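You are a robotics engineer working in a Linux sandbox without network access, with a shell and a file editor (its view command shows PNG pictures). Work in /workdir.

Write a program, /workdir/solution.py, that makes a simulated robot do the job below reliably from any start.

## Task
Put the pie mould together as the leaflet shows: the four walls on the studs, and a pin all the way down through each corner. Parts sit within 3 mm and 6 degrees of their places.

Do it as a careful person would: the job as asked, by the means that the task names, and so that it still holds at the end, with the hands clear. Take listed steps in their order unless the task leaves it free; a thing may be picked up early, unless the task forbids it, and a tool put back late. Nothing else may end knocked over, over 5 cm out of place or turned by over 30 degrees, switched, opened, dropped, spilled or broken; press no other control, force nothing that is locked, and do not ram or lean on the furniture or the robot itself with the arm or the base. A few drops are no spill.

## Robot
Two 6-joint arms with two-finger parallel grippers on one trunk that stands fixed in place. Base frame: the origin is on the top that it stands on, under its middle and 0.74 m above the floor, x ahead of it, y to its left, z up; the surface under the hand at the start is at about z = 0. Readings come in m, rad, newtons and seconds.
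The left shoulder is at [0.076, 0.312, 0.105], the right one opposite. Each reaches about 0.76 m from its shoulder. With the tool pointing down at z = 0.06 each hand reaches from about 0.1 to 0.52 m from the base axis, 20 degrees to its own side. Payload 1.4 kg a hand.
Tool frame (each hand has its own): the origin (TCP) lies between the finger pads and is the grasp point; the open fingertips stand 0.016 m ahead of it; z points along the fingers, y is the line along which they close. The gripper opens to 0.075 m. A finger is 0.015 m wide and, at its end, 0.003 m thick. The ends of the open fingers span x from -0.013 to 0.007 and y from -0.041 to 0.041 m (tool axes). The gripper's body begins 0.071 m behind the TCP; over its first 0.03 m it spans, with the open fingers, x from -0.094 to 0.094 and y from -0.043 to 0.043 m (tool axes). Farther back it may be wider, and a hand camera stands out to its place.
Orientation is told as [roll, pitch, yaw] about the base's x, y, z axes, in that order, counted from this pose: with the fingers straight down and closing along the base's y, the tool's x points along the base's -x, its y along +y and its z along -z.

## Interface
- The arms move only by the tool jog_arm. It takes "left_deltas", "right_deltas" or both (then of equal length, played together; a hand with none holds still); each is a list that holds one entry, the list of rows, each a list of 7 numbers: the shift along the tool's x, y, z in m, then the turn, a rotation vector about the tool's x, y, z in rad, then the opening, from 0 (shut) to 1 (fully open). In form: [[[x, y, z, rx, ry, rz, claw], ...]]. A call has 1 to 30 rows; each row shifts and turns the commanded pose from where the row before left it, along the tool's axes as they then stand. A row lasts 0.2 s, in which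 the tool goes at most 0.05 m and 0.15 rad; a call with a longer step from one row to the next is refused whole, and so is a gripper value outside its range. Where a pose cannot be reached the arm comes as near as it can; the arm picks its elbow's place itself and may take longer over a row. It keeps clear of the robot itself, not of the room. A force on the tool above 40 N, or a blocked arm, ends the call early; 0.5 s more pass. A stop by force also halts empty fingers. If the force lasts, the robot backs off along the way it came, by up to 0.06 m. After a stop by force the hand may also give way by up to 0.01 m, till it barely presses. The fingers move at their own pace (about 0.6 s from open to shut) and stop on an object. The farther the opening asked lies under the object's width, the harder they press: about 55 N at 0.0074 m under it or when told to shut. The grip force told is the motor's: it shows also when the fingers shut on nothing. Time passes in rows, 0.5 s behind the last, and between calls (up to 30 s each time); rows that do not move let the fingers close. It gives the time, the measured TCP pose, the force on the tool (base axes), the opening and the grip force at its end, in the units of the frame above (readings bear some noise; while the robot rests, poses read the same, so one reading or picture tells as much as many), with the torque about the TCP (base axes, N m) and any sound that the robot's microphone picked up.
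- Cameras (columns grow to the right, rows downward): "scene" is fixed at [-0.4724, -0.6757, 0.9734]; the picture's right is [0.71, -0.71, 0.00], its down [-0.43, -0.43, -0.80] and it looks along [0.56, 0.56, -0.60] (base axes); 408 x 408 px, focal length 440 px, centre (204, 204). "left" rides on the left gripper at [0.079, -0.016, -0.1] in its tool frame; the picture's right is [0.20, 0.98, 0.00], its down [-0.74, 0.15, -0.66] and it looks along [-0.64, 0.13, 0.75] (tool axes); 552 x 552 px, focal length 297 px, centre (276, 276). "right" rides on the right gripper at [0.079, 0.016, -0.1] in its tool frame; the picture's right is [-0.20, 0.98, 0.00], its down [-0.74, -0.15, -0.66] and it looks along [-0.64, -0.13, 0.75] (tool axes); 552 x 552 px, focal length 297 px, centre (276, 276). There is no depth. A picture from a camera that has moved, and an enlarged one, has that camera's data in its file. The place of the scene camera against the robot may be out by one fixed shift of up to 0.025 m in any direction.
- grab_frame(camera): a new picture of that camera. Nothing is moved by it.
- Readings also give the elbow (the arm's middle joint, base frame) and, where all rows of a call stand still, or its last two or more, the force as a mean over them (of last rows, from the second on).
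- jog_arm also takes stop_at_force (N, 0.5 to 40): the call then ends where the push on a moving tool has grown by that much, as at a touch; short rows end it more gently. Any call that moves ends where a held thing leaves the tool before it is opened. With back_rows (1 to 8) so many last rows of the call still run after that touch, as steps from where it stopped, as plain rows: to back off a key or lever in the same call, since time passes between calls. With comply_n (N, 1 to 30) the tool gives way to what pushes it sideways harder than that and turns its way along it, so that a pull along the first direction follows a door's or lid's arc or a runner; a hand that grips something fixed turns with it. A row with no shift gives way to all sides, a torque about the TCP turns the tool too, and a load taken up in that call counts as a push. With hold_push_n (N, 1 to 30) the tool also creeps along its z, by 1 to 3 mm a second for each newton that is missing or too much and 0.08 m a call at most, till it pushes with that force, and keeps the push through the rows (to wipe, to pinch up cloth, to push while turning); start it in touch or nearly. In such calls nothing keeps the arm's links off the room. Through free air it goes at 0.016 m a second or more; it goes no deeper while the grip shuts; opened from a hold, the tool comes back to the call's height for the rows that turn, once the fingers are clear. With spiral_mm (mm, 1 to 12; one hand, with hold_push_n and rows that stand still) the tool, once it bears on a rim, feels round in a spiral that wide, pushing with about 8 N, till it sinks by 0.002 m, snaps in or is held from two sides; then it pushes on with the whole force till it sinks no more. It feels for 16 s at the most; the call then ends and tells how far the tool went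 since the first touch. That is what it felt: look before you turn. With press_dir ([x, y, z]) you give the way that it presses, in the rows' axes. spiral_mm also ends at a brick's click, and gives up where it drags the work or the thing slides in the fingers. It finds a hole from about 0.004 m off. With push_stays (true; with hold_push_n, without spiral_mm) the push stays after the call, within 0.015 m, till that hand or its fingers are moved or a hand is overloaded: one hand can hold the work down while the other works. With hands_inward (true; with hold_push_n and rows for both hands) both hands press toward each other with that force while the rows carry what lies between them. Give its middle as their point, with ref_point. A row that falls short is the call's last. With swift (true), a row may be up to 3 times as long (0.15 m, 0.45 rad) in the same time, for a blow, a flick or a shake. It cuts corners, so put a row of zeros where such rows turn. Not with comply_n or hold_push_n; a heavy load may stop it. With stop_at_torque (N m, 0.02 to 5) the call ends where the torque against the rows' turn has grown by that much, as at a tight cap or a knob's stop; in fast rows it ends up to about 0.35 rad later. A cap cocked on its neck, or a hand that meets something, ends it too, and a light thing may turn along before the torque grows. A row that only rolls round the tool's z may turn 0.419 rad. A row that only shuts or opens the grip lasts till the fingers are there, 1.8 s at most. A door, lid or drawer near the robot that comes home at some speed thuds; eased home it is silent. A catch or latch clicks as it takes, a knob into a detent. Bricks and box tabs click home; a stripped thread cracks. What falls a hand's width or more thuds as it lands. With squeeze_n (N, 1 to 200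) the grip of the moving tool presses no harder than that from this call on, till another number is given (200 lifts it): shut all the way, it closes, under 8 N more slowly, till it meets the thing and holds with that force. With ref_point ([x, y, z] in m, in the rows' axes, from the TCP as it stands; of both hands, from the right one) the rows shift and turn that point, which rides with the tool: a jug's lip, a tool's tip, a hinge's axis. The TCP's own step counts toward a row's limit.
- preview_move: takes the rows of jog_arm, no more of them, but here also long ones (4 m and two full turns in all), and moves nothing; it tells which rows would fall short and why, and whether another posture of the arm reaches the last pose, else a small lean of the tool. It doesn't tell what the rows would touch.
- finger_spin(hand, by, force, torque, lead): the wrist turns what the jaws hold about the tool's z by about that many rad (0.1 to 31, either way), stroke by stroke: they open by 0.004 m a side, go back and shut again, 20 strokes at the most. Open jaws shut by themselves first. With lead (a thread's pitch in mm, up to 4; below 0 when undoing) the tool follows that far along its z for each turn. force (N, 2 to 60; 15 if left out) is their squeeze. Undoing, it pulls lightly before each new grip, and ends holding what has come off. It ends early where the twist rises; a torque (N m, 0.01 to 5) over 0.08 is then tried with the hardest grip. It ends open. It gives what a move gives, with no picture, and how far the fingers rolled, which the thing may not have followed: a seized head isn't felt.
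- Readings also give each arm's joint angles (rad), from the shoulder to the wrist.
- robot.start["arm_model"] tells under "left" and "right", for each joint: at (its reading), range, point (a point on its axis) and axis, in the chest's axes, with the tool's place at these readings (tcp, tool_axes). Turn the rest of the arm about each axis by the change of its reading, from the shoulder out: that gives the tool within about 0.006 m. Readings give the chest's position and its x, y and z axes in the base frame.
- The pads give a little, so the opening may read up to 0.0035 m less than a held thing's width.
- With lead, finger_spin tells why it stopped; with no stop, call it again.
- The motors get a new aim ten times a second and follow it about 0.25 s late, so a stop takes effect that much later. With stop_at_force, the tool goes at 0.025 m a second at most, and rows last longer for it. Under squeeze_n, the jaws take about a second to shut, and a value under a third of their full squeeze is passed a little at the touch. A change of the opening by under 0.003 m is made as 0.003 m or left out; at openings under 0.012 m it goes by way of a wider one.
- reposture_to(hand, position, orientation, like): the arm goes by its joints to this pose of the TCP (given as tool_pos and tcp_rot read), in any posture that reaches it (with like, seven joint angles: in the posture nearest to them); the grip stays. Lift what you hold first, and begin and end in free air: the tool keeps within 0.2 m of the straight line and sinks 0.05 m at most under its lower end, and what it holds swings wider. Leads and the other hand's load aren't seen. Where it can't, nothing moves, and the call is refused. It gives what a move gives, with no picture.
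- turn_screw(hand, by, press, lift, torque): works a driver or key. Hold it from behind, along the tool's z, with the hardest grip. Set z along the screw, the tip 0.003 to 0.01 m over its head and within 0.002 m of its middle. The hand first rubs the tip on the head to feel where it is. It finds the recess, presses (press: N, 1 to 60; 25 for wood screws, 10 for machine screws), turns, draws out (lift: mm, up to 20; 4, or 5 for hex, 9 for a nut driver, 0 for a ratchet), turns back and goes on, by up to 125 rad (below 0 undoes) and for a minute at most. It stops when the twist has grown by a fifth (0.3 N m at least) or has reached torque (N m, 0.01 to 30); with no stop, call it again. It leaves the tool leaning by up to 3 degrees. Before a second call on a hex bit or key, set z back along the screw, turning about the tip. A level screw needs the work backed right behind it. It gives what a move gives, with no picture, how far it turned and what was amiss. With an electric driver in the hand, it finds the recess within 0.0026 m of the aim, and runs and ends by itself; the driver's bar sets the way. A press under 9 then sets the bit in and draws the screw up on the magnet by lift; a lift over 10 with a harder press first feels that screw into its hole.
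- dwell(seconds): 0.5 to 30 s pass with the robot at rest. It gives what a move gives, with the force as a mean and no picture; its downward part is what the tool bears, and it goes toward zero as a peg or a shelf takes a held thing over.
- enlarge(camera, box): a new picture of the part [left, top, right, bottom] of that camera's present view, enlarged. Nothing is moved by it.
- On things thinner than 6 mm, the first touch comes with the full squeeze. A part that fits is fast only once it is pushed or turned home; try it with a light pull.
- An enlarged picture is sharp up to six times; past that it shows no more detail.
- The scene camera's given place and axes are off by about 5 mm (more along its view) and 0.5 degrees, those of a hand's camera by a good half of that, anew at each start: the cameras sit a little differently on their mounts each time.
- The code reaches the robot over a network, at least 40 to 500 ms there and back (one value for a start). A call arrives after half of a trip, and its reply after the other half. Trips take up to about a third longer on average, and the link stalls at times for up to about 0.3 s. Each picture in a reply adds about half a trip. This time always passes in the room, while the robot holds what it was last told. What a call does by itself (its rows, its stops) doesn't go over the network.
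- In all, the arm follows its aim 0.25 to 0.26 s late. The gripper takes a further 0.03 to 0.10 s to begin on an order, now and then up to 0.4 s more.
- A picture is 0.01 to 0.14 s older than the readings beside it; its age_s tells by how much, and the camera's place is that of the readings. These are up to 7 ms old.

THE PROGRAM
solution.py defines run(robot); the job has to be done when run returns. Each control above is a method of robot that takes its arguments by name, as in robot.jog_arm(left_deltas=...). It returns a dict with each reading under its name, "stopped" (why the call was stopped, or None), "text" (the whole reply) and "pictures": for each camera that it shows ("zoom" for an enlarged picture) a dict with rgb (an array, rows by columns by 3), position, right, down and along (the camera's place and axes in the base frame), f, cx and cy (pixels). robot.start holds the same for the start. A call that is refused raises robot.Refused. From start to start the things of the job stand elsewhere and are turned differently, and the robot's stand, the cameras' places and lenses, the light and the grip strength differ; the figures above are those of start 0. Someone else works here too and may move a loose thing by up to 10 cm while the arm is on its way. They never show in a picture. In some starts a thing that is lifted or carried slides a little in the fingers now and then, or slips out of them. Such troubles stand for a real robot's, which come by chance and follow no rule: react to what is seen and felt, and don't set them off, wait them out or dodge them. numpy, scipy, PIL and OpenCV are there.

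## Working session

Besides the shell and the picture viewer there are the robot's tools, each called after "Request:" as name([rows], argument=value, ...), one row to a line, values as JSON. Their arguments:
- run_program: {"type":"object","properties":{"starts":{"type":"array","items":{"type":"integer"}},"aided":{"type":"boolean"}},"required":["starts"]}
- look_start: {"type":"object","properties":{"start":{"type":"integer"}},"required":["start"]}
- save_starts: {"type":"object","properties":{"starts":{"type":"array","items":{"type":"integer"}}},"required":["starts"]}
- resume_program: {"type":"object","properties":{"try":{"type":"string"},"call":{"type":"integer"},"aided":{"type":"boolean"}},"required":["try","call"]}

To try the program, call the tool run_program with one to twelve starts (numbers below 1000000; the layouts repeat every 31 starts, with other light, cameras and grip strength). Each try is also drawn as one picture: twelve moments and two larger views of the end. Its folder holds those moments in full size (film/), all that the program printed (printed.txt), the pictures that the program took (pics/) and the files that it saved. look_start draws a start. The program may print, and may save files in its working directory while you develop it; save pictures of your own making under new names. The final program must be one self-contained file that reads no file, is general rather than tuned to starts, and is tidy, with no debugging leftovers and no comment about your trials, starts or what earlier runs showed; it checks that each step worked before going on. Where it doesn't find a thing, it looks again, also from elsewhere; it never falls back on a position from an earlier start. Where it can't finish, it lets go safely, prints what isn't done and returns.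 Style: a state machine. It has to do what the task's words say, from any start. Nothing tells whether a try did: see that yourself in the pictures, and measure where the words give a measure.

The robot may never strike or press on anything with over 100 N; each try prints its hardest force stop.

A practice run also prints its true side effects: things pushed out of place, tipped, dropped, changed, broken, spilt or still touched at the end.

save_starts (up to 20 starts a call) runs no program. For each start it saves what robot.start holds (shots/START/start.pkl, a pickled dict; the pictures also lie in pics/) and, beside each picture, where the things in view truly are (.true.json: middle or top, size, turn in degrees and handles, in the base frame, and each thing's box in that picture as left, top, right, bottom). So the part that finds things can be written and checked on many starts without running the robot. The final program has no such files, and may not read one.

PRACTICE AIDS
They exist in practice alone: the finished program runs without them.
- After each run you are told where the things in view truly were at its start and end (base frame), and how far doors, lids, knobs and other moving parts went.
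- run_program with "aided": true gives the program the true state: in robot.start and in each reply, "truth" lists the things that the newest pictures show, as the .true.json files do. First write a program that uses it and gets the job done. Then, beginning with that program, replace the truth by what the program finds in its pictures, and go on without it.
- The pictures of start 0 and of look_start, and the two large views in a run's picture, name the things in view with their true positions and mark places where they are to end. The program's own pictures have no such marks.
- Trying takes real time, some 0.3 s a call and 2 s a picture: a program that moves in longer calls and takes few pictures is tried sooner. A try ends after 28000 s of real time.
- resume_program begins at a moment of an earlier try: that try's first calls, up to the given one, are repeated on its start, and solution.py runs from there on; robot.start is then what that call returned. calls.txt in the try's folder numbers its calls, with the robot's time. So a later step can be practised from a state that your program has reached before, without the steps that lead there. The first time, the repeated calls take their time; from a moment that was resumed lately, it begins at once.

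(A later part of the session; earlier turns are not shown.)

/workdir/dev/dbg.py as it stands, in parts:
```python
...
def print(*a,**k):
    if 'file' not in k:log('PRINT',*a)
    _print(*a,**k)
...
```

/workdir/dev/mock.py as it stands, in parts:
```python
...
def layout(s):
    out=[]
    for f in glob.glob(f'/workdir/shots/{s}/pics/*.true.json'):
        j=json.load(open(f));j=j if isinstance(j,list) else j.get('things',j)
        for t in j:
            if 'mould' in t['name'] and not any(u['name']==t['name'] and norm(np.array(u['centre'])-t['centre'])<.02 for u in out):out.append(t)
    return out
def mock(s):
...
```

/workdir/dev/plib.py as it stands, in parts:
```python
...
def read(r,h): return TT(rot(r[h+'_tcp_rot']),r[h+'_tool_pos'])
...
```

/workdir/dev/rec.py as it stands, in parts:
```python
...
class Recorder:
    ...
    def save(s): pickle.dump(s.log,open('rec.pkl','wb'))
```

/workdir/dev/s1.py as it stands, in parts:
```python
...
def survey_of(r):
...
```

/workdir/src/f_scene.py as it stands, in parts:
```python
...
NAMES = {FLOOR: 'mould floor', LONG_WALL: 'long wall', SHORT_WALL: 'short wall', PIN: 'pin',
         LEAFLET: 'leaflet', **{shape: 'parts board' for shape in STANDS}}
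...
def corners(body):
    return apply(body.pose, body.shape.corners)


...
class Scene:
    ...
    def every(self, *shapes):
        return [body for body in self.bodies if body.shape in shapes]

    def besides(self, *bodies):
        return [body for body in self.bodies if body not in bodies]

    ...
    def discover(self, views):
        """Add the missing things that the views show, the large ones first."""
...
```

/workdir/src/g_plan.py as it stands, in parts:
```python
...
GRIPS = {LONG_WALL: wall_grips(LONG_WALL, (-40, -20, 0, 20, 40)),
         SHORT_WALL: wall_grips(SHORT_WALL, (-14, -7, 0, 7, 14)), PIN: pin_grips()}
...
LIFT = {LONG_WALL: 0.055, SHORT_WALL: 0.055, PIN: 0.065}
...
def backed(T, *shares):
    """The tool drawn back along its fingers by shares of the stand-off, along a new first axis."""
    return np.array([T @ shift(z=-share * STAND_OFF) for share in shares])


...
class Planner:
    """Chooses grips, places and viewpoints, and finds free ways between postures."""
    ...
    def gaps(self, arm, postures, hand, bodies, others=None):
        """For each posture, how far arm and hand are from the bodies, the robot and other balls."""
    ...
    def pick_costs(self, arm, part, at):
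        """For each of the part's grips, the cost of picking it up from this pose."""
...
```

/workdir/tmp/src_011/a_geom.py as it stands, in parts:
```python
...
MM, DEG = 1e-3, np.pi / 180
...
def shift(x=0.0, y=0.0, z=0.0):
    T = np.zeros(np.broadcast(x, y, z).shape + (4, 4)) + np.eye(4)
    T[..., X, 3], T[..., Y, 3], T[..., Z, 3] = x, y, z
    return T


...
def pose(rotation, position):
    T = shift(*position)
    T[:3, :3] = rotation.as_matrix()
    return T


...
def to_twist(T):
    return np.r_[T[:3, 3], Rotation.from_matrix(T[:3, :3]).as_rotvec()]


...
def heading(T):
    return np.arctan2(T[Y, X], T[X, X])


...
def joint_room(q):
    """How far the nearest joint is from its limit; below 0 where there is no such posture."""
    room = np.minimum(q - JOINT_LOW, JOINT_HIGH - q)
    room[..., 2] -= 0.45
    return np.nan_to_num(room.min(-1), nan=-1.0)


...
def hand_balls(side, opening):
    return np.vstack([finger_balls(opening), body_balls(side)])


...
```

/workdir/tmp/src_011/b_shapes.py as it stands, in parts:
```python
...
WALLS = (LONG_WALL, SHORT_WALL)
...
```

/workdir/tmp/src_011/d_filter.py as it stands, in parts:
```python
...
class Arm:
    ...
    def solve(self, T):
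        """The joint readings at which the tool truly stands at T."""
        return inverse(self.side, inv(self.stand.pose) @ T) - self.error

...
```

```bash
cd /workdir && cat dev/dbg.py dev/mock.py dev/m1.py dev/mall.sh dev/tr.py dev/ov.py mk.sh
```

```text
# ---- development logging
import pickle, time, traceback
LOG=open('log.txt','w');DUMP=[];CLOCK=[0.];TR={}
def log(*a):print('%6.1f'%CLOCK[0],*a,file=LOG,flush=True)
def tw(T):return ' '.join('%.1f'%v for v in to_twist(T)/[MM,MM,MM,DEG,DEG,DEG])
def nm(b):return NAMES[b.shape].replace('mould ','').replace(' wall','')+str(b.block[0]//6-8)
def key(sh):return [k for k in NAMES].index(sh)
def wrap(cls,name,after=None,before=None):
    f=getattr(cls,name)
    def g(*a,**k):
        x=before(*a,**k) if before else None
        r=f(*a,**k)
        if after:after(r,x,*a,**k)
        return r
    g.__name__=name;setattr(cls,name,g)
def _cap(v,x,sc,arm,points=None):
    v.n=len(DUMP);DUMP.append(dict(png=cv2.imencode('.png',v.rgb)[1],f=v.f,c=v.centre+.5,free=cv2.imencode('.png',v.free)[1],arm=arm.name,state=v.state,t=CLOCK[0],truth=TR.get('t'),obs=[]))
wrap(Scene,'capture',_cap)
def _ob0(sc,v,b,slack=None):return b.pose,v.arm.camera.pose,sc.belief.doubt(v.arm.camera,b),[(key(o.shape),o.pose) for o in sc.besides(b)],[(key(o.shape),o.local) for o in sc.fitted()]
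QUIET=[False]
def _ob(f,x,sc,v,b,slack=None):
    DUMP[v.n]['obs'].append(dict(shape=key(b.shape),prior=x[0],cam=x[1],cov=x[2],screens=x[3],fitted=x[4],pose=f.pose,q=f.quality,n=f.count,slack=slack,held=isinstance(b.parent,Arm)))
    if not QUIET[0]:log('   v%d %s x%.1f %s q%.2f n%d%s d[%s]'%(v.n,v.arm.name[0],v.f/297,nm(b),f.quality,f.count,'' if f.seen else ' UNSEEN',tw(inv(x[0])@f.pose)),('hold[%s]'%tw(b.local@JOB.step.grip.pose)) if isinstance(b.parent,Arm) else '')
wrap(Scene,'observe',_ob,_ob0)
def _d1(r,x,sc,*a,**k):
    QUIET[0]=False
    for b in sc.bodies:log('   found',nm(b),corners(b).mean(0).round(3),'yaw %.0f tilt %.0f'%(heading(b.pose)/DEG,np.arctan2(b.pose[2,1],b.pose[2,2])/DEG),b.slot,'on',b.parent and nm(b.parent))
wrap(Scene,'discover',_d1,lambda *a,**k:QUIET.__setitem__(0,True))
def _ti(r,x,rig,reply):
    CLOCK[0]=reply['time_s'];rig.last=reply
    if reply['stopped']:log('   STOP',reply['stopped'])
wrap(Rig,'_take_in',_ti)
def _gl(r,x,rig,arm,T,*a,**k):log('   glide',arm.name[0],'miss',((arm.pose-T)[:3,3]*1000).round(1),'%.1fdeg'%(size_of(inv(T)@arm.pose)[1]/DEG),'F',np.round(rig.last[arm.name+'_contact_force']))
wrap(Rig,'glide',_gl)
wrap(Job,'grasp',None,lambda j,arm,part,g:log('  grasp',arm.name,nm(part),'grip[%s]'%tw(g.pose),g.opening,'up' if g.upright else 'gnd' if g.grounded else 'flange'))
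wrap(Rig,'grip',lambda r,x,rig,arm,o,**k:log('   grip',arm.name[0],o,'->',rig.last[arm.name+'_grip_width'],rig.last[arm.name+'_gripper_force']))
wrap(Planner,'route',lambda r,x,p,arm,goal:log('   route',arm.name[0],len(r),goal.round(2)))
def _so(r,x,sc,part,holder,places,*a):
    if holder.shape is FLOOR and not QUIET[0]:T=inv(holder.pose)@part.pose;S=min(places,key=lambda S:norm((S-T)[:3,3]));log('   berth',nm(part),r,tw(inv(S)@T))
wrap(Scene,'berth',_so)
_fs=fit_shape;LF=[None]
def fit_shape(*a):LF[0]=_fs(*a);return LF[0]
def _sits(r,x,sc,v,p):
    f=LF[0];log('   sits v%d'%v.n,nm(p),r,'q%.2f n%d d[%s] spin %.0f'%(f.quality,f.count,tw(inv(p.pose)@f.pose),heading(p.local)/DEG))
    DUMP[v.n]['obs'].append(dict(shape=key(p.shape),prior=p.pose,cam=v.pose,cov=None,screens=[(key(o.shape),o.pose) for o in sc.besides(p)],fitted=[],pose=f.pose,q=f.quality,n=f.count,slack=None,held=False))
wrap(Scene,'sits',_sits)
def _st(name):
    def b(j):
        s=j.step;log(name.upper(),*([nm(s.part),s.arm.name,'slot',s.slot,'cost %.1f'%s.cost,'grip[%s]'%tw(s.grip.pose),s.grip.opening] if s and name in('fetch','line_up','hand_over','set_aside') else []))
    return b
for _n in('survey','fetch','hand_over','set_aside','line_up','lower','check','inspect','recover','give_up','finish'):wrap(Job,_n,None,_st(_n))
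_print=print
def print(*a,**k):
    if 'file' not in k:log('PRINT',*a)
    _print(*a,**k)
class Proxy:
    def __init__(s,r):s.r=r;s.start=r.start;s.Refused=r.Refused;s.n=0
    def __getattr__(s,name):
        def call(**k):
            r=getattr(s.r,name)(**k);s.n+=1;TR['t']=r.get('truth')
            if 'sound' in r.get('text','').lower() or 'hear' in r.get('text','').lower():log('   SOUND',[l for l in r['text'].splitlines() if 'sound' in l.lower() or 'hear' in l.lower()])
            return r
        return call
def run(robot):
    global JOB
    JOB=Job(Proxy(robot))
    try:JOB.run()
    except Exception:log(traceback.format_exc());_print(traceback.format_exc()[-600:])
    finally:
        log('cpu',time.process_time());pickle.dump(DUMP,open('dump.pkl','wb'))
exec(open('/workdir/dev/lib.py').read())
def layout(s):
    out=[]
    for f in glob.glob(f'/workdir/shots/{s}/pics/*.true.json'):
        j=json.load(open(f));j=j if isinstance(j,list) else j.get('things',j)
        for t in j:
            if 'mould' in t['name'] and not any(u['name']==t['name'] and norm(np.array(u['centre'])-t['centre'])<.02 for u in out):out.append(t)
    return out
def mock(s):
    r=Fake(0,0);r.start=pickle.load(open(f'/workdir/shots/{s}/start.pkl','rb'));sc=Scene(r);c=spread(1,1)
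    for a in sc.rig.arms:a.stand.local=np.eye(4);a.q=mirrored(a,REST);sc.rig.aim[a]=sc.rig.told[a]=forward(a.side,a.q)
    for t in layout(s):
        n=t['name'];T=true_pose(t)
        if 'floor' in n:sc.add(FLOOR,T,c)
        elif 'leaflet' in n:sc.add(LEAFLET,T@LEAFLET_REST,c)
        elif 'board' in n:sc.add(BOARDS[1 if 'pale' in n else -1],T,c)
        elif 'wall' in n:
            sh=LONG_WALL if 'long' in n else SHORT_WALL;ft=t['foot_top_z']
            Ts=[true_pose(dict(t,tilt=k*t['tilt'])) for k in(1,-1)]
            if t['tilt']>60:T=Ts[1] if t['tilt'] in(95,100) else Ts[0]
            sc.add(sh,T,c)
    for b in sc.every(*STANDS):
        for T in b.pose@STANDS[b.shape]:sc.add(PIN,T,c)
    return sc
exec(open('/workdir/dev/mock.py').read())
import os;os.chdir(os.environ.get('MOCKDIR','/workdir/tmp'));exec(open('/workdir/dev/dbg.py').read())
G={}
wrap(Job,'grasp',None,lambda j,arm,part,g:G.__setitem__(arm,g.width))
wrap(Job,'let_go',None,lambda j,arm,o:G.__setitem__(arm,0))
Scene.sits=lambda sc,v,p:(log('   spin',nm(p),round(heading(p.local)/DEG)),True)[1]
class Bot:
    class Refused(Exception):pass
    def __init__(s,n):
        s.start=pickle.load(open(f'/workdir/shots/{n}/start.pkl','rb'));s.T={h:read_tool(s.start,h) for h in SIDES};s.w={h:.075 for h in SIDES};s.t=0
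    def jog_arm(s,**k):
        for h in SIDES:
            for r in k.get(h+'_deltas',[[]])[0]:
                assert norm(np.array(r[:3]))<.05 and norm(np.array(r[3:6]))<.15;s.T[h]=s.T[h]@from_twist(np.array(r[:6]));s.w[h]=r[6]*.075
        s.t+=.2*max(len(k.get(h+'_deltas',[[]])[0]) for h in SIDES)+.8;o=dict(stopped=None,time_s=s.t)
        for a in JOB.rig.arms:
            h=a.name;o.update({h+'_tool_pos':s.T[h][:3,3],h+'_tcp_rot':Rotation.from_matrix((s.T[h]@inv(TOOL_DOWN))[:3,:3]).as_euler('xyz'),h+'_grip_width':max(s.w[h],G.get(a,0)),h+'_contact_force':[0,0,0],h+'_gripper_force':0})
        return o
def picture(rig,arm,box=None):return rig.robot.start['pictures'][arm.name]
Rig.picture=picture
def observe(sc,v,b,slack=None):
    n=len(Outline(v,b.shape,b.pose,sc.besides(b)).weight);log('   see',v.arm.name[0],nm(b),n);return Fit(b.pose,0,0,1,100)
Scene.observe=observe
for n in map(int,sys.argv[1:]):
    def discover(sc,views):
        if not sc.bodies:
            for b in mock(n).bodies:sc.add(b.shape,b.pose,spread(1,1))
            for b in sc.every(PIN):sc.seat(b)
    Scene.discover=discover;Scene.missing=lambda sc:[] if sc.bodies else [FLOOR];log('=====',n);t0=time.time();B=Bot(n);run(B);_print(n,'sim',round(B.t),'cpu',round(time.time()-t0),'pics',len(DUMP));DUMP.clear()
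#!/bin/bash
cd /workdir; d=tmp/mock$1; shift; mkdir -p $d; MOCKDIR=/workdir/$d python dev/m1.py "$@" > $d/out.txt 2>&1
exec(open('/workdir/dev/lib.py').read())
# list distinct true places of parts over time
for r in sys.argv[1:]:
    D=loadrun(r.replace('.','_start'));K=[];print('==',r)
    for i,d in enumerate(D):
        for t in d['truth'] or []:
            if 'mould' not in t['name']:continue
            c=np.array(t['centre'])
            if c[2]>0.062 and 'leaf' not in t['name']:continue
            if not any(n==t['name'] and norm(c-u)<.004 for n,u in K):
                K.append((t['name'],c))
                if i>14:print(i,'%.0f'%d['t'],t['name'],c,t.get('yaw'),t.get('tilt'))
exec(open('/workdir/dev/lib.py').read())
# ov.py cols run:view[r|p] ...
ims=[];lab=[];D={}
for a in sys.argv[2:]:
    r,vs=a.split(':');D=loadrun(r.replace('.','_start'))
    for x in vs.split(','):ims.append(overlay(D[int(x.rstrip('rp'))],1,'prior' if 'p' in x else 'pose','r' not in x));lab.append(r+':'+x)
mont(ims,int(sys.argv[1]),'/workdir/tmp/a.png',lab)
#!/bin/bash
cd /workdir; cat src/[a-z]_*.py > solution.py; [ "$1" = final ] || cat dev/dbg.py $1 >> solution.py; python -m py_compile solution.py; python -m pyflakes solution.py 2>/dev/null | head
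```

```bash
cd /workdir && cat dev/lib.py | head -60; (time python dev/m1.py 3 9) 2>&1 | tail -20
```

```text
import sys,pickle,glob,time,json
sys.path.insert(0,'/workdir');from tools_mont import mont
for _f in sorted(glob.glob('/workdir/src/[a-y]_*.py')): exec(compile(open(_f).read(),_f,'exec'))
cv2.setNumThreads(1);np.set_printoptions(precision=4,suppress=True,linewidth=200)
def picpose(p): return pose(Rotation.from_matrix(np.c_[p['right'],p['down'],p['along']]),p['position'])
def readpose(r,h): return pose(Rotation.from_euler('xyz',r[h+'_tcp_rot']),r[h+'_tool_pos'])@TOOL_DOWN
def draw(v,items,scale=1,mask=True):
    im=v.rgb[...,::-1].copy()
    if mask: im[(v.free>0)&(cv2.erode(v.free,np.ones((3,3),np.uint8))==0)]=(255,0,255)
    im=cv2.resize(im,None,fx=scale,fy=scale,interpolation=cv2.INTER_CUBIC)
    for it in items:
        sh,T,col=it[:3];o=Outline(v,sh,T,it[3] if len(it)>3 else ())
        for a,b in zip((o.pixels+.5)*scale-.5,o.normals):
            t=np.array([b[1],-b[0]])*1.2;cv2.line(im,tuple(((a-t)*16).astype(int).tolist()),tuple(((a+t)*16).astype(int).tolist()),col,1,cv2.LINE_AA,4)
    return im
class Replay:
    class Refused(Exception):pass
    def __init__(s,path): s.log=pickle.load(open(path,'rb'));s.start=s.log[0][2];s.i=1
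    def __getattr__(s,name):
        def call(**kw):
            n,k,r=s.log[s.i];assert n==name,(n,name,s.i);s.i+=1;return r
        return call
def truths(log):
    out=[]
    for n,k,r in log:
        for t in r.get('truth') or []:
            if 'mould' in t['name'] and not any(u['name']==t['name'] and norm(np.array(u['centre'])-t['centre'])<.02 for u in out):out.append(t)
    return out
def true_pose(t):
    n=t['name'];c=np.array(t['centre']);y=t['yaw']*DEG
    if 'floor' in n:return shift(c[0],c[1],c[2]-.0085)@turn(Z,y)
    if 'board' in n:return shift(*c[:2])@turn(Z,y+np.pi/2)
    if 'pin' in n:return shift(*c)@turn(Z,y)@shift(z=.0275)
    if 'leaflet' in n:return shift(*c[:2])@turn(Z,y+np.pi/2)@shift(x=-.0965)
    return shift(*c)@turn(Z,y+np.pi)@turn(X,t.get('tilt',0)*DEG)@shift(0,-.008,-.031)
class Fake:
    def __init__(s,shape,pose):s.shape,s.pose=shape,pose
def fakeviews(s,K={}):
    if not K:K.update(pickle.load(open('/workdir/tmp/t6.pkl','rb')))
    log=pickle.load(open(f'/workdir/runs/009_start{s}/rec.pkl','rb'));pics=[list(r['pictures'].values())[0] for n,k,r in log if n=='grab_frame'];V=[]
    for p,(T,rgb,free) in zip(pics,K[s]):
        a=Fake(None,None);a.q=0;a.camera=Fake(None,T);v=View(p,a);v.free=free;V.append(v)
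    return V,truths(log)
SH=list(NAMES)
def getview(d,cam=None):
    a=Fake(None,None);a.camera=Fake(None,np.eye(4) if cam is None else cam)
    v=View(dict(rgb=cv2.imdecode(d['png'],1),f=d['f'],cx=d['c'][0],cy=d['c'][1]),a,d['state']);v.free=cv2.imdecode(d['free'],0);return v
def scr(o):return [Fake(SH[k],T) for k,T in o['screens']]
def loadrun(r):return pickle.load(open(f'/workdir/runs/{r}/dump.pkl','rb'))
def overlay(d,scale=1,which='pose',lines=True):
    v=getview(d);im=draw(v,[],scale)
    for o in d['obs'] if lines else []:
        v.pose=o['cam'];L=Outline(v,SH[o['shape']],o[which],scr(o));col=[(255,255,0),(0,255,0),(0,255,255),(0,0,255),(0,255,0),(0,255,0),(0,255,0)][o['shape']]
        for a in (L.pixels+.5)*scale-.5:cv2.circle(im,tuple((a*16).astype(int).tolist()),10,col,-1,cv2.LINE_AA,4)
    return im
Setback in choose: no hand can get at the short wall.
Setback in choose: no hand can get at the short wall.
Setback in choose: no hand can get at the short wall.
Setback in choose: no hand can get at the short wall.
Setback in choose: no hand can get at the short wall.
Setback in choose: no hand can get at the short wall.
Setback in choose: no hand can get at the short wall.
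Setback in choose: no hand can get at the short wall.
Setback in choose: no hand can get at the short wall.
Setback in choose: no hand can get at the short wall.
Setback in choose: no hand can get at the short wall.
Setback in choose: no hand can get at the short wall.
Setback in choose: no hand can get at the short wall.
Setback in choose: no hand can get at the short wall.
Not in place: 1 of 2 short walls, 4 of 4 pins
9 sim 179 cpu 30 pics 47

real	1m26.520s
user	1m21.922s
sys	0m4.156s
```

```bash
cd /workdir && grep -E "=====|FETCH|HAND_OVER|SET_ASIDE|PRINT|spin|Trace|found" tmp/log.txt | cut -c1-170 | head -70
```

```text
   0.0 ===== 3
  27.6 FETCH long1 left slot 1 cost 1.2 grip[11.3 0.4 55.1 166.3 0.0 -68.9] 0.034
  61.4    spin long1 180
  61.4 FETCH long3 right slot 0 cost 1.9 grip[-4.1 0.4 52.5 0.0 165.0 0.0] 0.034
 100.2    spin long3 0
 100.2 FETCH short2 right slot 0 cost 0.8 grip[-8.0 0.4 53.5 0.0 150.0 0.0] 0.034
 136.0    spin short2 90
 136.0 FETCH short4 right slot 1 cost 10.7 grip[-7.0 0.4 52.2 0.0 180.0 0.0] 0.034
 155.6 SET_ASIDE short4 right slot 1 cost 10.7 grip[-7.0 0.4 52.2 0.0 180.0 0.0] 0.034
 172.0 FETCH short4 right slot 1 cost 1.9 grip[-2.7 0.4 55.1 166.3 0.0 -68.9] 0.034
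 210.2    spin short4 -90
 210.2 FETCH pin9 right slot 2 cost 2.0 grip[6.4 0.0 6.1 173.9 0.0 -46.6] 0.026
 261.4    spin pin9 180
 261.4 FETCH pin8 right slot 3 cost 2.1 grip[7.8 0.0 4.2 166.3 0.0 -68.9] 0.026
 310.0    spin pin8 180
 310.0 FETCH pin10 left slot 1 cost 2.8 grip[0.2 0.0 8.9 178.5 0.0 23.5] 0.026
 357.2    spin pin10 0
 357.2 FETCH pin11 left slot 0 cost 7.4 grip[-6.4 0.0 6.1 0.0 150.0 0.0] 0.026
 408.8    spin pin11 -90
 413.8    spin long1 180
 413.8    spin short2 90
 413.8    spin long3 0
 413.8    spin short4 -90
 413.8    spin pin8 180
 413.8    spin pin9 180
 413.8    spin pin10 0
 413.8    spin pin11 -90
 418.6 PRINT The pie mould is put together.
 418.6 ===== 9
  27.6 FETCH long1 left slot 0 cost 0.9 grip[0.0 0.4 52.2 0.0 180.0 0.0] 0.034
  61.0    spin long1 0
  61.0 FETCH long3 left slot 1 cost 0.9 grip[8.0 0.4 53.5 173.9 0.0 -46.6] 0.034
 100.0    spin long3 180
 100.0 FETCH short4 right slot 1 cost 13.5 grip[0.0 20.5 1.5 0.0 127.3 -127.3] 0.024
 118.2 HAND_OVER short4 right slot 1 cost 13.5 grip[0.0 20.5 1.5 0.0 127.3 -127.3] 0.024
 171.4    spin short4 -90
 171.4 PRINT Setback in choose: no hand can get at the short wall.
 171.4 PRINT Setback in choose: no hand can get at the short wall.
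 171.4 PRINT Setback in choose: no hand can get at the short wall.
 171.4 PRINT Setback in choose: no hand can get at the short wall.
 171.4 PRINT Setback in choose: no hand can get at the short wall.
 171.4 PRINT Setback in choose: no hand can get at the short wall.
 171.4 PRINT Setback in choose: no hand can get at the short wall.
 171.4 PRINT Setback in choose: no hand can get at the short wall.
 171.4 PRINT Setback in choose: no hand can get at the short wall.
 171.4 PRINT Setback in choose: no hand can get at the short wall.
 171.4 PRINT Setback in choose: no hand can get at the short wall.
 171.4 PRINT Setback in choose: no hand can get at the short wall.
 171.4 PRINT Setback in choose: no hand can get at the short wall.
 171.4 PRINT Setback in choose: no hand can get at the short wall.
 171.4 PRINT Setback in choose: no hand can get at the short wall.
 179.0 PRINT Not in place: 1 of 2 short walls, 4 of 4 pins
```

Request:
look_start(start=9)

```text
time_s: 0.0
left_tool_pos: [0.3979, 0.2966, 0.1073]
left_tcp_rot: [-0.003, 0.011, 0.0]
left_contact_force: [0.0, 0.4, 0.4]
left_torque: [-0.03, 0.0, 0.0]
left_grip_width: 0.075
left_gripper_force: 0.0
left_joint angles: [0.007, 0.438, 0.0, 1.361, 1.353, 1.567, 0.007]
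left_elbow: [0.1921, 0.2988, 0.3441]
right_tool_pos: [0.3978, -0.2967, 0.1218]
right_tcp_rot: [0.006, 0.019, -0.002]
right_contact_force: [0.1, 0.4, -0.3]
right_torque: [0.0, -0.02, 0.0]
right_grip_width: 0.075
right_gripper_force: 0.1
right_joint angles: [0.005, 0.45, 0.0, 1.288, 1.424, 1.566, 0.009]
right_elbow: [0.1949, -0.2991, 0.343]
chest position: [-0.0002, -0.0001, 0.1051]
chest axes: [[1.0, 0.0, 0.0], [0.0, 1.0, 0.0], [0.0, 0.0, 1.0]]
pictures: runs/016_start9/pics/000_scene.png, runs/016_start9/pics/000_right.png, runs/016_start9/pics/000_left.png
```

View /workdir/runs/016_start9/pics/000_scene.png

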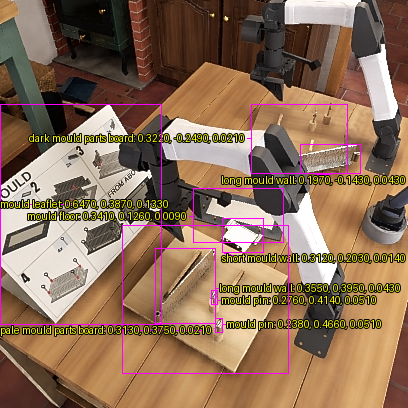

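```bash
cd /workdir && cat > dev/f3.py <<'E'
exec(open('/workdir/dev/mock.py').read())
for n in map(int,sys.argv[1:]):
    sc=mock(n);print('==',n)
    for t in layout(n):print('  ',t['name'],np.round(t['centre'],3),t.get('yaw'),t.get('tilt'))
E
python dev/f3.py 9 23 28 18
```

```text
== 9
   mould floor [0.341 0.126 0.009] 10.0 0
   long mould wall [0.355 0.395 0.043] 81.0 0
   short mould wall [0.312 0.203 0.014] 172.0 85
   mould pin [0.276 0.414 0.051] -93.0 2
   mould pin [0.238 0.466 0.051] -93.0 2
   long mould wall [ 0.197 -0.143  0.043] -137.0 0
   short mould wall [ 0.35  -0.122  0.022] -168.0 90
   dark mould parts board [ 0.322 -0.249  0.021] -79.0 0
   pale mould parts board [0.313 0.375 0.021] -93.0 0
   mould leaflet [0.647 0.387 0.133] -94.0 0
== 23
   mould floor [0.297 0.194 0.009] -176.0 0
   long mould wall [0.335 0.467 0.043] 101.0 0
   short mould wall [0.222 0.451 0.043] -77.0 0
   mould pin [0.27  0.511 0.051] -90.0 2
   mould pin [0.23  0.561 0.051] -90.0 2
   long mould wall [ 0.469 -0.051  0.043] 73.0 0
   short mould wall [ 0.131 -0.215  0.01 ] 89.0 90
   mould pin [ 0.283 -0.161  0.051] -96.0 2
   mould pin [ 0.238 -0.207  0.051] -96.0 2
   dark mould parts board [ 0.327 -0.131  0.021] -96.0 0
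   pale mould parts board [0.31  0.475 0.021] -90.0 0
== 28
   mould floor [0.265 0.067 0.009] -58.0 0
   long mould wall [0.283 0.584 0.01 ] -27.0 90
   short mould wall [0.425 0.366 0.022] -42.0 90
   mould pin [0.264 0.416 0.051] -94.0 2
   mould pin [0.228 0.469 0.051] -94.0 2
   long mould wall [ 0.497 -0.076  0.004] 113.0 100
   short mould wall [ 0.422 -0.3    0.043] -155.0 0
   dark mould parts board [ 0.318 -0.246  0.021] -84.0 0
   pale mould parts board [0.303 0.378 0.021] -94.0 0
   mould leaflet [0.684 0.37  0.133] -91.0 0
== 18
   mould floor [ 0.277 -0.027  0.009] 31.0 0
   long mould wall [0.402 0.32  0.043] 92.0 0
   short mould wall [0.241 0.213 0.043] -86.0 0
   mould pin [0.258 0.306 0.051] -86.0 2
   mould pin [0.214 0.353 0.051] -86.0 2
   long mould wall [ 0.314 -0.327  0.043] 102.0 0
   short mould wall [ 0.479 -0.248  0.01 ] -98.0 90
   mould pin [ 0.27  -0.354  0.051] -78.0 2
   mould pin [ 0.241 -0.412  0.051] -78.0 2
   pale mould parts board [0.301 0.273 0.021] -86.0 0
   dark mould parts board [ 0.302 -0.313  0.021] -78.0 0
   mould leaflet [0.626 0.312 0.133] -74.0 0
```

```bash
cd /workdir && ls runs | tail -40; ls runs/009_start9 2>/dev/null | head; python - <<'E'
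from PIL import Image
a=Image.open('/workdir/shots/9/pics/000_left.png');b=Image.open('/workdir/shots/9/pics/000_scene.png').crop((170,170,330,290)).resize((736,552),Image.LANCZOS)
im=Image.new('RGB',(552+736,552));im.paste(a,(0,0));im.paste(b,(552,0));im.save('/workdir/tmp/a.png')
E
```

```text
006_start19
006_start2
006_start25
006_start28
006_start3
006_start4
006_start5
006_start6
006_start9
007_start1
007_start3
008_start0
008_start3
009_start0
009_start1
009_start10
009_start11
009_start2
009_start3
009_start4
009_start5
009_start6
009_start7
009_start8
009_start9
010_start1
010_start16
010_start7
010_start8
011_start0
011_start3
011_start8
012_start33
012_start34
012_start35
012_start36
013_start34
014_start34
015_start34
016_start9
calls.txt
film
film.png
pics
printed.txt
rec.pkl
solution.py
```

View /workdir/tmp/a.png

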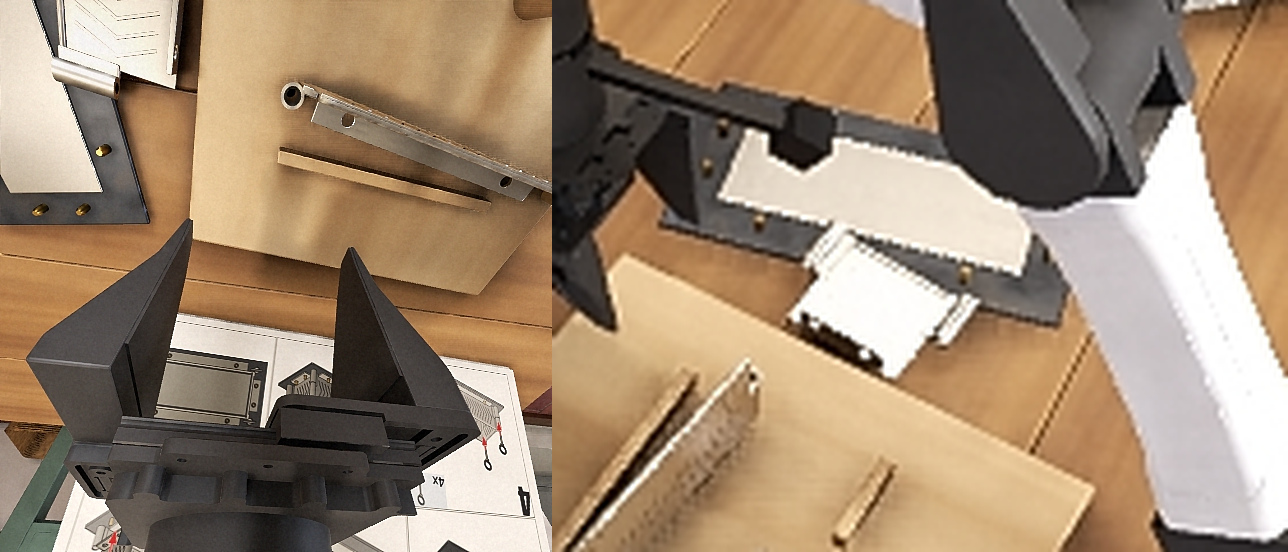

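```bash
cd /workdir && cat dev/s1.py | head -30; cat > dev/f4.py <<'E'
exec(open('/workdir/dev/mock.py').read())
for n in range(31):
    L=[t for t in layout(n) if 'wall' in t['name'] and t['tilt']>10]
    if L:print(n,[(t['name'][:5],tuple(np.round(t['centre'],3).tolist()),t['yaw'],t['tilt'],t.get('foot_top_z')) for t in L])
E
python dev/f4.py
```

```text
exec(open('/workdir/dev/lib.py').read())
# replay the first survey of runs: python dev/s1.py 011.3 009.2
def survey_of(r):
    n,s=r.split('.');s=int(s)
    if n=='009':
        R=Replay(f'/workdir/runs/009_start{s}/rec.pkl');tr=truths(R.log);sc=Scene(R);V=[]
        while R.i<len(R.log):
            if R.log[R.i][0]=='jog_arm':sc.rig._take_in(R.jog_arm());continue
            V.append(sc.capture(sc.rig.arms[R.log[R.i][1]['camera']=='right']))
        return sc,V,tr
    D=loadrun(f'{n}_start{s}');R=Fake(0,0);R.start=pickle.load(open('/workdir/shots/1/start.pkl','rb'));sc=Scene(R);V=[]
    for d in D[:14]:
        sc.rig.restore(d['state']);arm=sc.rig.arms[d['arm']=='right']
        v=View(dict(rgb=cv2.imdecode(d['png'],1),f=d['f'],cx=d['c'][0],cy=d['c'][1]),arm,d['state']);sc.mask_robot(v,arm);V.append(v)
    return sc,V,truths([(0,0,d) for d in D[:14]])
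def report(sc,tr):
    out=[]
    for t in tr:
        if 'wall' in t['name'] or 'pin' in t['name']:
            sh=PIN if 'pin' in t['name'] else LONG_WALL if 'long' in t['name'] else SHORT_WALL
            e=min([norm(corners(b).mean(0)-t['centre']) for b in sc.every(sh)]+[9])
            if e>.012:out.append('MISS %s %s tilt %s'%(t['name'],t['centre'],t.get('tilt')))
    return out,[NAMES[m] for m in sc.missing()]
if __name__=='__main__':
  for r in sys.argv[1:]:
    t0=time.time();sc,V,tr=survey_of(r);sc.discover(V);print(r,*report(sc,tr),'%.0fs'%(time.time()-t0),flush=True)
0 [('long ', (0.326, 0.567, 0.004), 174.0, 100, [-0.011, 0.019])]
2 [('short', (0.402, -0.09, 0.007), -156.0, 95, [-0.005, 0.019])]
4 [('short', (0.18, -0.459, 0.01), 108.0, 90, [0.0, 0.019])]
5 [('long ', (0.502, -0.319, 0.017), -116.0, 96, [-0.001, 0.034])]
9 [('short', (0.312, 0.203, 0.014), 172.0, 85, [0.0, 0.027]), ('short', (0.35, -0.122, 0.022), -168.0, 90, [0.012, 0.031])]
10 [('long ', (0.158, -0.219, 0.01), 89.0, 90, [0.0, 0.019])]
14 [('long ', (0.308, 0.272, 0.022), 82.0, 90, [0.012, 0.031])]
18 [('short', (0.479, -0.248, 0.01), -98.0, 90, [0.0, 0.019])]
19 [('short', (0.202, 0.168, 0.038), -90.0, 13, [-0.003, 0.079]), ('long ', (0.48, -0.192, 0.039), 80.0, 15, [-0.002, 0.08])]
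23 [('short', (0.131, -0.215, 0.01), 89.0, 90, [0.0, 0.019])]
25 [('short', (0.279, 0.235, 0.019), -172.0, 107, [0.0, 0.038])]
27 [('short', (0.223, 0.156, 0.022), 2.0, 90, [0.012, 0.031])]
28 [('long ', (0.283, 0.584, 0.01), -27.0, 90, [0.0, 0.019]), ('short', (0.425, 0.366, 0.022), -42.0, 90, [0.012, 0.031]), ('long ', (0.497, -0.076, 0.004), 113.0, 100, [-0.011, 0.019])]
29 [('short', (0.161, -0.481, 0.01), 132.0, 90, [0.0, 0.019])]
30 [('long ', (0.488, -0.182, 0.004), 122.0, 100, [-0.011, 0.019])]
```

```bash
cd /workdir && cat > dev/f5.py <<'E'
import sys;A=sys.argv[1:];sys.argv=sys.argv[:1]
exec(open('/workdir/dev/s1.py').read())
for r in A:
    sc,V,tr=survey_of(r);sc.discover(V)
    for b in sc.bodies:print(NAMES[b.shape],corners(b).mean(0).round(3),'yaw %.0f tilt %.0f pitch %.0f'%(heading(b.pose)/DEG,np.arctan2(b.pose[2,1],b.pose[2,2])/DEG,np.arcsin(b.pose[2,0])/DEG))
    print([(t['name'],t['centre'],t['yaw'],t['tilt']) for t in tr if 'wall' in t['name']])
E
python dev/f5.py 009.9
```

```text
mould floor [0.326 0.124 0.008] yaw 10 tilt 0 pitch 0
parts board [ 0.306 -0.254  0.02 ] yaw 11 tilt 0 pitch -0
parts board [0.301 0.375 0.021] yaw -4 tilt 0 pitch 0
leaflet [0.625 0.383 0.128] yaw -3 tilt 1 pitch -27
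short wall [ 0.335 -0.125  0.022] yaw 11 tilt 89 pitch -0
long wall [ 0.181 -0.146  0.043] yaw 43 tilt -0 pitch 0
short wall [0.299 0.201 0.014] yaw -8 tilt 85 pitch 1
long wall [0.344 0.393 0.045] yaw -99 tilt 0 pitch -0
pin [ 0.273 -0.296  0.052] yaw 101 tilt 0 pitch 0
pin [ 0.243 -0.352  0.052] yaw 98 tilt 0 pitch 0
pin [0.226 0.465 0.052] yaw 86 tilt -0 pitch 0
pin [0.263 0.412 0.052] yaw 88 tilt -0 pitch 0
[('long mould wall', [0.355, 0.395, 0.043], 81.0, 0), ('short mould wall', [0.312, 0.203, 0.014], 172.0, 85), ('long mould wall', [0.197, -0.143, 0.043], -137.0, 0), ('short mould wall', [0.35, -0.122, 0.022], -168.0, 90)]
```

```bash
cd /workdir && (MOCKDIR=/workdir/tmp/mockA python dev/m1.py 23 > tmp/o1.txt 2>&1 &  MOCKDIR=/workdir/tmp/mockB python dev/m1.py 28 18 > tmp/o2.txt 2>&1; wait); grep -hE "=====|FETCH|HAND_OVER|SET_ASIDE|PRINT|Trace|found" tmp/mockA/log.txt tmp/mockB/log.txt | cut -c1-150 | uniq -f1 | head -70
```

```text
   0.0 ===== 23
  29.2 FETCH long1 left slot 1 cost 0.6 grip[0.0 0.4 52.2 0.0 180.0 0.0] 0.034
  62.8 FETCH long3 right slot 0 cost 1.3 grip[11.3 0.4 55.1 166.3 0.0 -68.9] 0.034
  94.2 FETCH short2 left slot 0 cost 0.9 grip[-4.1 0.4 52.5 0.0 165.0 0.0] 0.034
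 138.8 FETCH short4 left slot 1 cost 15.4 grip[-19.5 12.8 31.1 -20.5 116.4 -116.4] 0.075
 158.4 HAND_OVER short4 left slot 1 cost 15.4 grip[-19.5 12.8 31.1 -20.5 116.4 -116.4] 0.075
 158.4 PRINT Setback in hand_over: the left arm has no free way.
 160.4 HAND_OVER short4 left slot 1 cost 15.4 grip[-19.5 12.8 31.1 -20.5 116.4 -116.4] 0.075
 160.4 PRINT Setback in hand_over: the left arm has no free way.
 160.4 HAND_OVER short4 left slot 1 cost 15.4 grip[-19.5 12.8 31.1 -20.5 116.4 -116.4] 0.075
 160.4 PRINT Setback in hand_over: the left arm has no free way.
 160.4 HAND_OVER short4 left slot 1 cost 15.4 grip[-19.5 12.8 31.1 -20.5 116.4 -116.4] 0.075
 160.4 PRINT Setback in hand_over: the left arm has no free way.
 160.4 HAND_OVER short4 left slot 1 cost 15.4 grip[-19.5 12.8 31.1 -20.5 116.4 -116.4] 0.075
 160.4 PRINT Setback in hand_over: the left arm has no free way.
 160.4 HAND_OVER short4 left slot 1 cost 15.4 grip[-19.5 12.8 31.1 -20.5 116.4 -116.4] 0.075
 160.4 PRINT Setback in hand_over: the left arm has no free way.
 160.4 HAND_OVER short4 left slot 1 cost 15.4 grip[-19.5 12.8 31.1 -20.5 116.4 -116.4] 0.075
 160.4 PRINT Setback in hand_over: the left arm has no free way.
 160.4 HAND_OVER short4 left slot 1 cost 15.4 grip[-19.5 12.8 31.1 -20.5 116.4 -116.4] 0.075
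 160.4 PRINT Setback in hand_over: the left arm has no free way.
 160.4 HAND_OVER short4 left slot 1 cost 15.4 grip[-19.5 12.8 31.1 -20.5 116.4 -116.4] 0.075
 160.4 PRINT Setback in hand_over: the left arm has no free way.
 160.4 HAND_OVER short4 left slot 1 cost 15.4 grip[-19.5 12.8 31.1 -20.5 116.4 -116.4] 0.075
 160.4 PRINT Setback in hand_over: the left arm has no free way.
 160.4 HAND_OVER short4 left slot 1 cost 15.4 grip[-19.5 12.8 31.1 -20.5 116.4 -116.4] 0.075
 160.4 PRINT Setback in hand_over: the left arm has no free way.
 160.4 HAND_OVER short4 left slot 1 cost 15.4 grip[-19.5 12.8 31.1 -20.5 116.4 -116.4] 0.075
 160.4 PRINT Setback in hand_over: the left arm has no free way.
 160.4 HAND_OVER short4 left slot 1 cost 15.4 grip[-19.5 12.8 31.1 -20.5 116.4 -116.4] 0.075
 160.4 PRINT Setback in hand_over: the left arm has no free way.
 160.4 HAND_OVER short4 left slot 1 cost 15.4 grip[-19.5 12.8 31.1 -20.5 116.4 -116.4] 0.075
 160.4 PRINT Setback in hand_over: the left arm has no free way.
 160.4 HAND_OVER short4 left slot 1 cost 15.4 grip[-19.5 12.8 31.1 -20.5 116.4 -116.4] 0.075
 160.4 PRINT Setback in hand_over: the left arm has no free way.
 160.4 PRINT Setback in give_up: there is no room to put the short wall down.
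 160.4 PRINT Not in place: 1 of 2 short walls, 4 of 4 pinsgrep: tmp/mockB/log.txt: No such file or directory
```

```bash
cd /workdir && mkdir -p tmp/mockB; cat > dev/f6.py <<'E'
exec(open('/workdir/dev/mock.py').read())
def why(sc,part):
    P=Planner(sc)
    for arm in sc.rig.arms:
        c=P.pick_costs(arm,part,part.pose);print(arm.name,'feasible',(c<np.inf).sum(),np.sort(c)[:4].round(1))
        grips=GRIPS[part.shape];tools=part.pose@np.array([g.pose for g in grips])
        ways=np.array([*backed(tools,0,.5,1),shift(z=LIFT[part.shape])@tools]);q=arm.solve(ways);room=joint_room(q).min(0)
        for i in np.argsort(-room)[:int(A)]:
            if tools[i,2,2]>-.5:continue
            g=grips[i];gp=P.gaps(arm,q[:,i],hand_balls(arm.side,g.opening),sc.besides(part)) if room[i]>-.5 else None
            print('   room %.2f'%room[i],'gnd' if g.grounded else 'up' if g.upright else 'fl',q[0,i].round(2),gp if gp is None else (gp*1000).round(0),'cost %.1f'%c[i])
n=int(sys.argv[1]);sc=mock(n);A=sys.argv[2]
for p in sc.every(*WALLS):
    if abs(p.pose[2,2])<.5:print(NAMES[p.shape],p.pose[:3,3],to_twist(p.pose)[3:]/DEG);why(sc,p)
E
python dev/f6.py 23 30
```

```text
short wall [ 0.162  -0.2155  0.002 ] [ 68.8063 -70.0178 -70.0178]
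left feasible 8 [2.2 2.3 2.4 2.5]
   room 0.46 gnd [-1.42  0.81  1.14  0.85  0.06  0.16] [-4.  1.  3.  1.] cost inf
   room 0.44 gnd [-1.42  0.8   1.14  0.86  0.06  0.16] [-1.  1.  3.  1.] cost 2.4
   room 0.43 gnd [-1.39  0.83  1.12  0.87  0.15  0.16] [-10.   3.  14.  10.] cost inf
   room 0.43 gnd [-1.42  0.8   1.13  0.87  0.06  0.16] [1. 1. 3. 1.] cost 2.8
   room 0.42 gnd [-1.39  0.83  1.11  0.88  0.15  0.16] [-7.  5. 14. 10.] cost inf
   room 0.40 gnd [-1.36  0.85  1.09  0.89  0.24  0.16] [-16.   1.  18.  19.] cost inf
   room 0.40 gnd [-1.39  0.82  1.1   0.89  0.15  0.16] [-4.  8. 14. 10.] cost inf
   room 0.39 gnd [-1.36  0.85  1.08  0.9   0.24  0.16] [-13.   1.  21.  19.] cost inf
   room 0.38 gnd [-1.43  0.84  1.08  0.87  0.06  0.15] [-4.  1.  2.  0.] cost inf
   room 0.37 gnd [-1.36  0.85  1.07  0.91  0.24  0.16] [-10.   2.  24.  20.] cost inf
   room 0.37 gnd [-1.43  0.84  1.08  0.88  0.06  0.15] [-1.  1.  2.  0.] cost 2.3
   room 0.35 gnd [-1.39  0.86  1.06  0.89  0.15  0.15] [-10.   3.  13.  10.] cost inf
   room 0.35 gnd [-1.43  0.84  1.07  0.89  0.06  0.15] [1. 1. 2. 0.] cost 2.7
   room 0.34 fl [-1.36  0.83  1.06  0.91  0.08  0.21] [-1. 17. 20. 18.] cost inf
   room 0.34 gnd [-1.39  0.86  1.05  0.9   0.15  0.15] [-7.  5. 13. 10.] cost inf
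   room 0.32 gnd [-1.36  0.89  1.03  0.91  0.24  0.16] [-16.   0.  18.  18.] cost inf
   room 0.32 gnd [-1.39  0.86  1.04  0.91  0.15  0.16] [-4.  7. 13. 10.] cost inf
   room 0.30 gnd [-1.36  0.89  1.02  0.93  0.24  0.16] [-13.   0.  21.  18.] cost inf
   room 0.30 gnd [-1.43  0.88  1.02  0.9   0.05  0.15] [-4.  0.  1. -0.] cost inf
   room 0.29 gnd [-1.36  0.89  1.01  0.94  0.24  0.16] [-10.   1.  24.  19.] cost inf
   room 0.28 gnd [-1.43  0.87  1.01  0.91  0.05  0.15] [-1.  0.  1. -0.] cost 2.2
   room 0.27 gnd [-1.4   0.9   0.99  0.92  0.15  0.15] [-10.   2.  13.   9.] cost inf
   room 0.26 gnd [-1.43  0.87  1.    0.92  0.05  0.15] [ 0.  0.  1. -0.] cost 2.7
   room 0.25 fl [-1.37  0.87  1.    0.94  0.08  0.21] [-2. 17. 19. 18.] cost inf
   room 0.25 gnd [-1.4   0.9   0.98  0.93  0.15  0.15] [-7.  4. 13.  9.] cost inf
   room 0.23 gnd [-1.37  0.92  0.96  0.94  0.24  0.15] [-16.  -0.  18.  17.] cost inf
   room 0.23 gnd [-1.4   0.9   0.97  0.94  0.15  0.15] [-4.  7. 13. 10.] cost inf
   room 0.21 gnd [-1.37  0.92  0.95  0.96  0.24  0.15] [-13.  -0.  21.  17.] cost inf
   room 0.20 gnd [-1.43  0.91  0.95  0.93  0.05  0.15] [-4.  0.  0.  0.] cost inf
   room 0.18 gnd [-1.36  0.92  0.94  0.97  0.24  0.16] [-10.   1.  24.  17.] cost inf
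right feasible 0 [inf inf inf inf]
   room 0.11 fl [ 0.95 -0.3   2.5   0.95 -0.   -0.6 ] [-2. 13. 20. 23.] cost inf
   room 0.10 gnd [ 0.94 -0.24  2.51  0.98 -0.14 -0.62] [-9.  3. 15. 10.] cost inf
   room 0.09 fl [ 0.93 -0.33  2.52  0.96 -0.   -0.62] [-2. 13. 20. 23.] cost inf
   room 0.09 gnd [ 0.95 -0.24  2.52  0.96 -0.14 -0.61] [-12.   0.  14.   9.] cost inf
   room 0.08 gnd [ 0.92 -0.27  2.53  0.99 -0.14 -0.64] [-9.  3. 16. 11.] cost inf
   room 0.08 gnd [ 0.95 -0.23  2.53  0.95 -0.14 -0.61] [-15.   0.  13.   7.] cost inf
   room 0.07 fl [ 0.9  -0.36  2.53  0.97 -0.   -0.65] [-3. 14. 21. 23.] cost inf
   room 0.07 gnd [ 1.02 -0.31  2.53  0.96 -0.08 -0.54] [-10.  -3.   5.   4.] cost inf
   room 0.07 gnd [ 0.92 -0.26  2.54  0.97 -0.14 -0.64] [-12.   0.  14.   9.] cost inf
   room 0.06 gnd [ 1.02 -0.3   2.54  0.95 -0.08 -0.53] [-11.  -4.   4.   3.] cost inf
   room 0.06 gnd [ 0.9  -0.29  2.54  1.   -0.14 -0.67] [-9.  3. 16. 11.] cost inf
   room 0.06 gnd [ 0.93 -0.26  2.54  0.96 -0.14 -0.64] [-15.  -0.  13.   7.] cost inf
   room 0.06 fl [ 0.88 -0.38  2.55  0.98 -0.   -0.68] [-3. 15. 22. 24.] cost inf
   room 0.05 gnd [ 1.   -0.34  2.55  0.97 -0.07 -0.56] [-10.  -3.   5.   4.] cost inf
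   room 0.05 gnd [ 1.02 -0.3   2.55  0.93 -0.08 -0.53] [-12.  -4.   2.   1.] cost inf
   room 0.05 gnd [ 0.9  -0.29  2.55  0.98 -0.14 -0.66] [-12.   0.  15.   9.] cost inf
   room 0.05 gnd [ 1.1  -0.37  2.55  0.95 -0.   -0.45] [-18. -14.  -5.  -2.] cost inf
   room 0.05 gnd [ 0.87 -0.31  2.56  1.01 -0.13 -0.69] [-9.  3. 17. 12.] cost inf
   room 0.04 gnd [ 1.   -0.33  2.56  0.96 -0.07 -0.56] [-11.  -4.   4.   2.] cost inf
   room 0.04 gnd [ 0.9  -0.28  2.56  0.97 -0.14 -0.66] [-15.  -1.  13.   8.] cost inf
   room 0.04 fl [ 0.85 -0.41  2.56  0.99 -0.   -0.71] [-4. 16. 24. 26.] cost inf
   room 0.04 gnd [ 1.1  -0.36  2.56  0.94 -0.   -0.45] [-19. -14.  -7.  -4.] cost inf
   room 0.04 gnd [ 0.97 -0.36  2.57  0.99 -0.07 -0.58] [-9. -3.  6.  5.] cost inf
   room 0.04 gnd [ 0.87 -0.31  2.57  0.99 -0.14 -0.69] [-12.   0.  16.  11.] cost inf
   room 0.04 gnd [ 1.   -0.33  2.57  0.94 -0.07 -0.55] [-12.  -4.   2.   1.] cost inf
   room 0.03 gnd [ 1.09 -0.4   2.57  0.97 -0.   -0.47] [-17. -14.  -5.  -2.] cost inf
   room 0.03 gnd [ 1.1  -0.35  2.57  0.92 -0.   -0.45] [-20. -15.  -8.  -6.] cost inf
   room 0.03 gnd [ 0.84 -0.34  2.57  1.02 -0.13 -0.72] [-9.  3. 19. 14.] cost inf
   room 0.03 gnd [ 0.98 -0.36  2.58  0.97 -0.07 -0.58] [-10.  -3.   4.   3.] cost inf
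```

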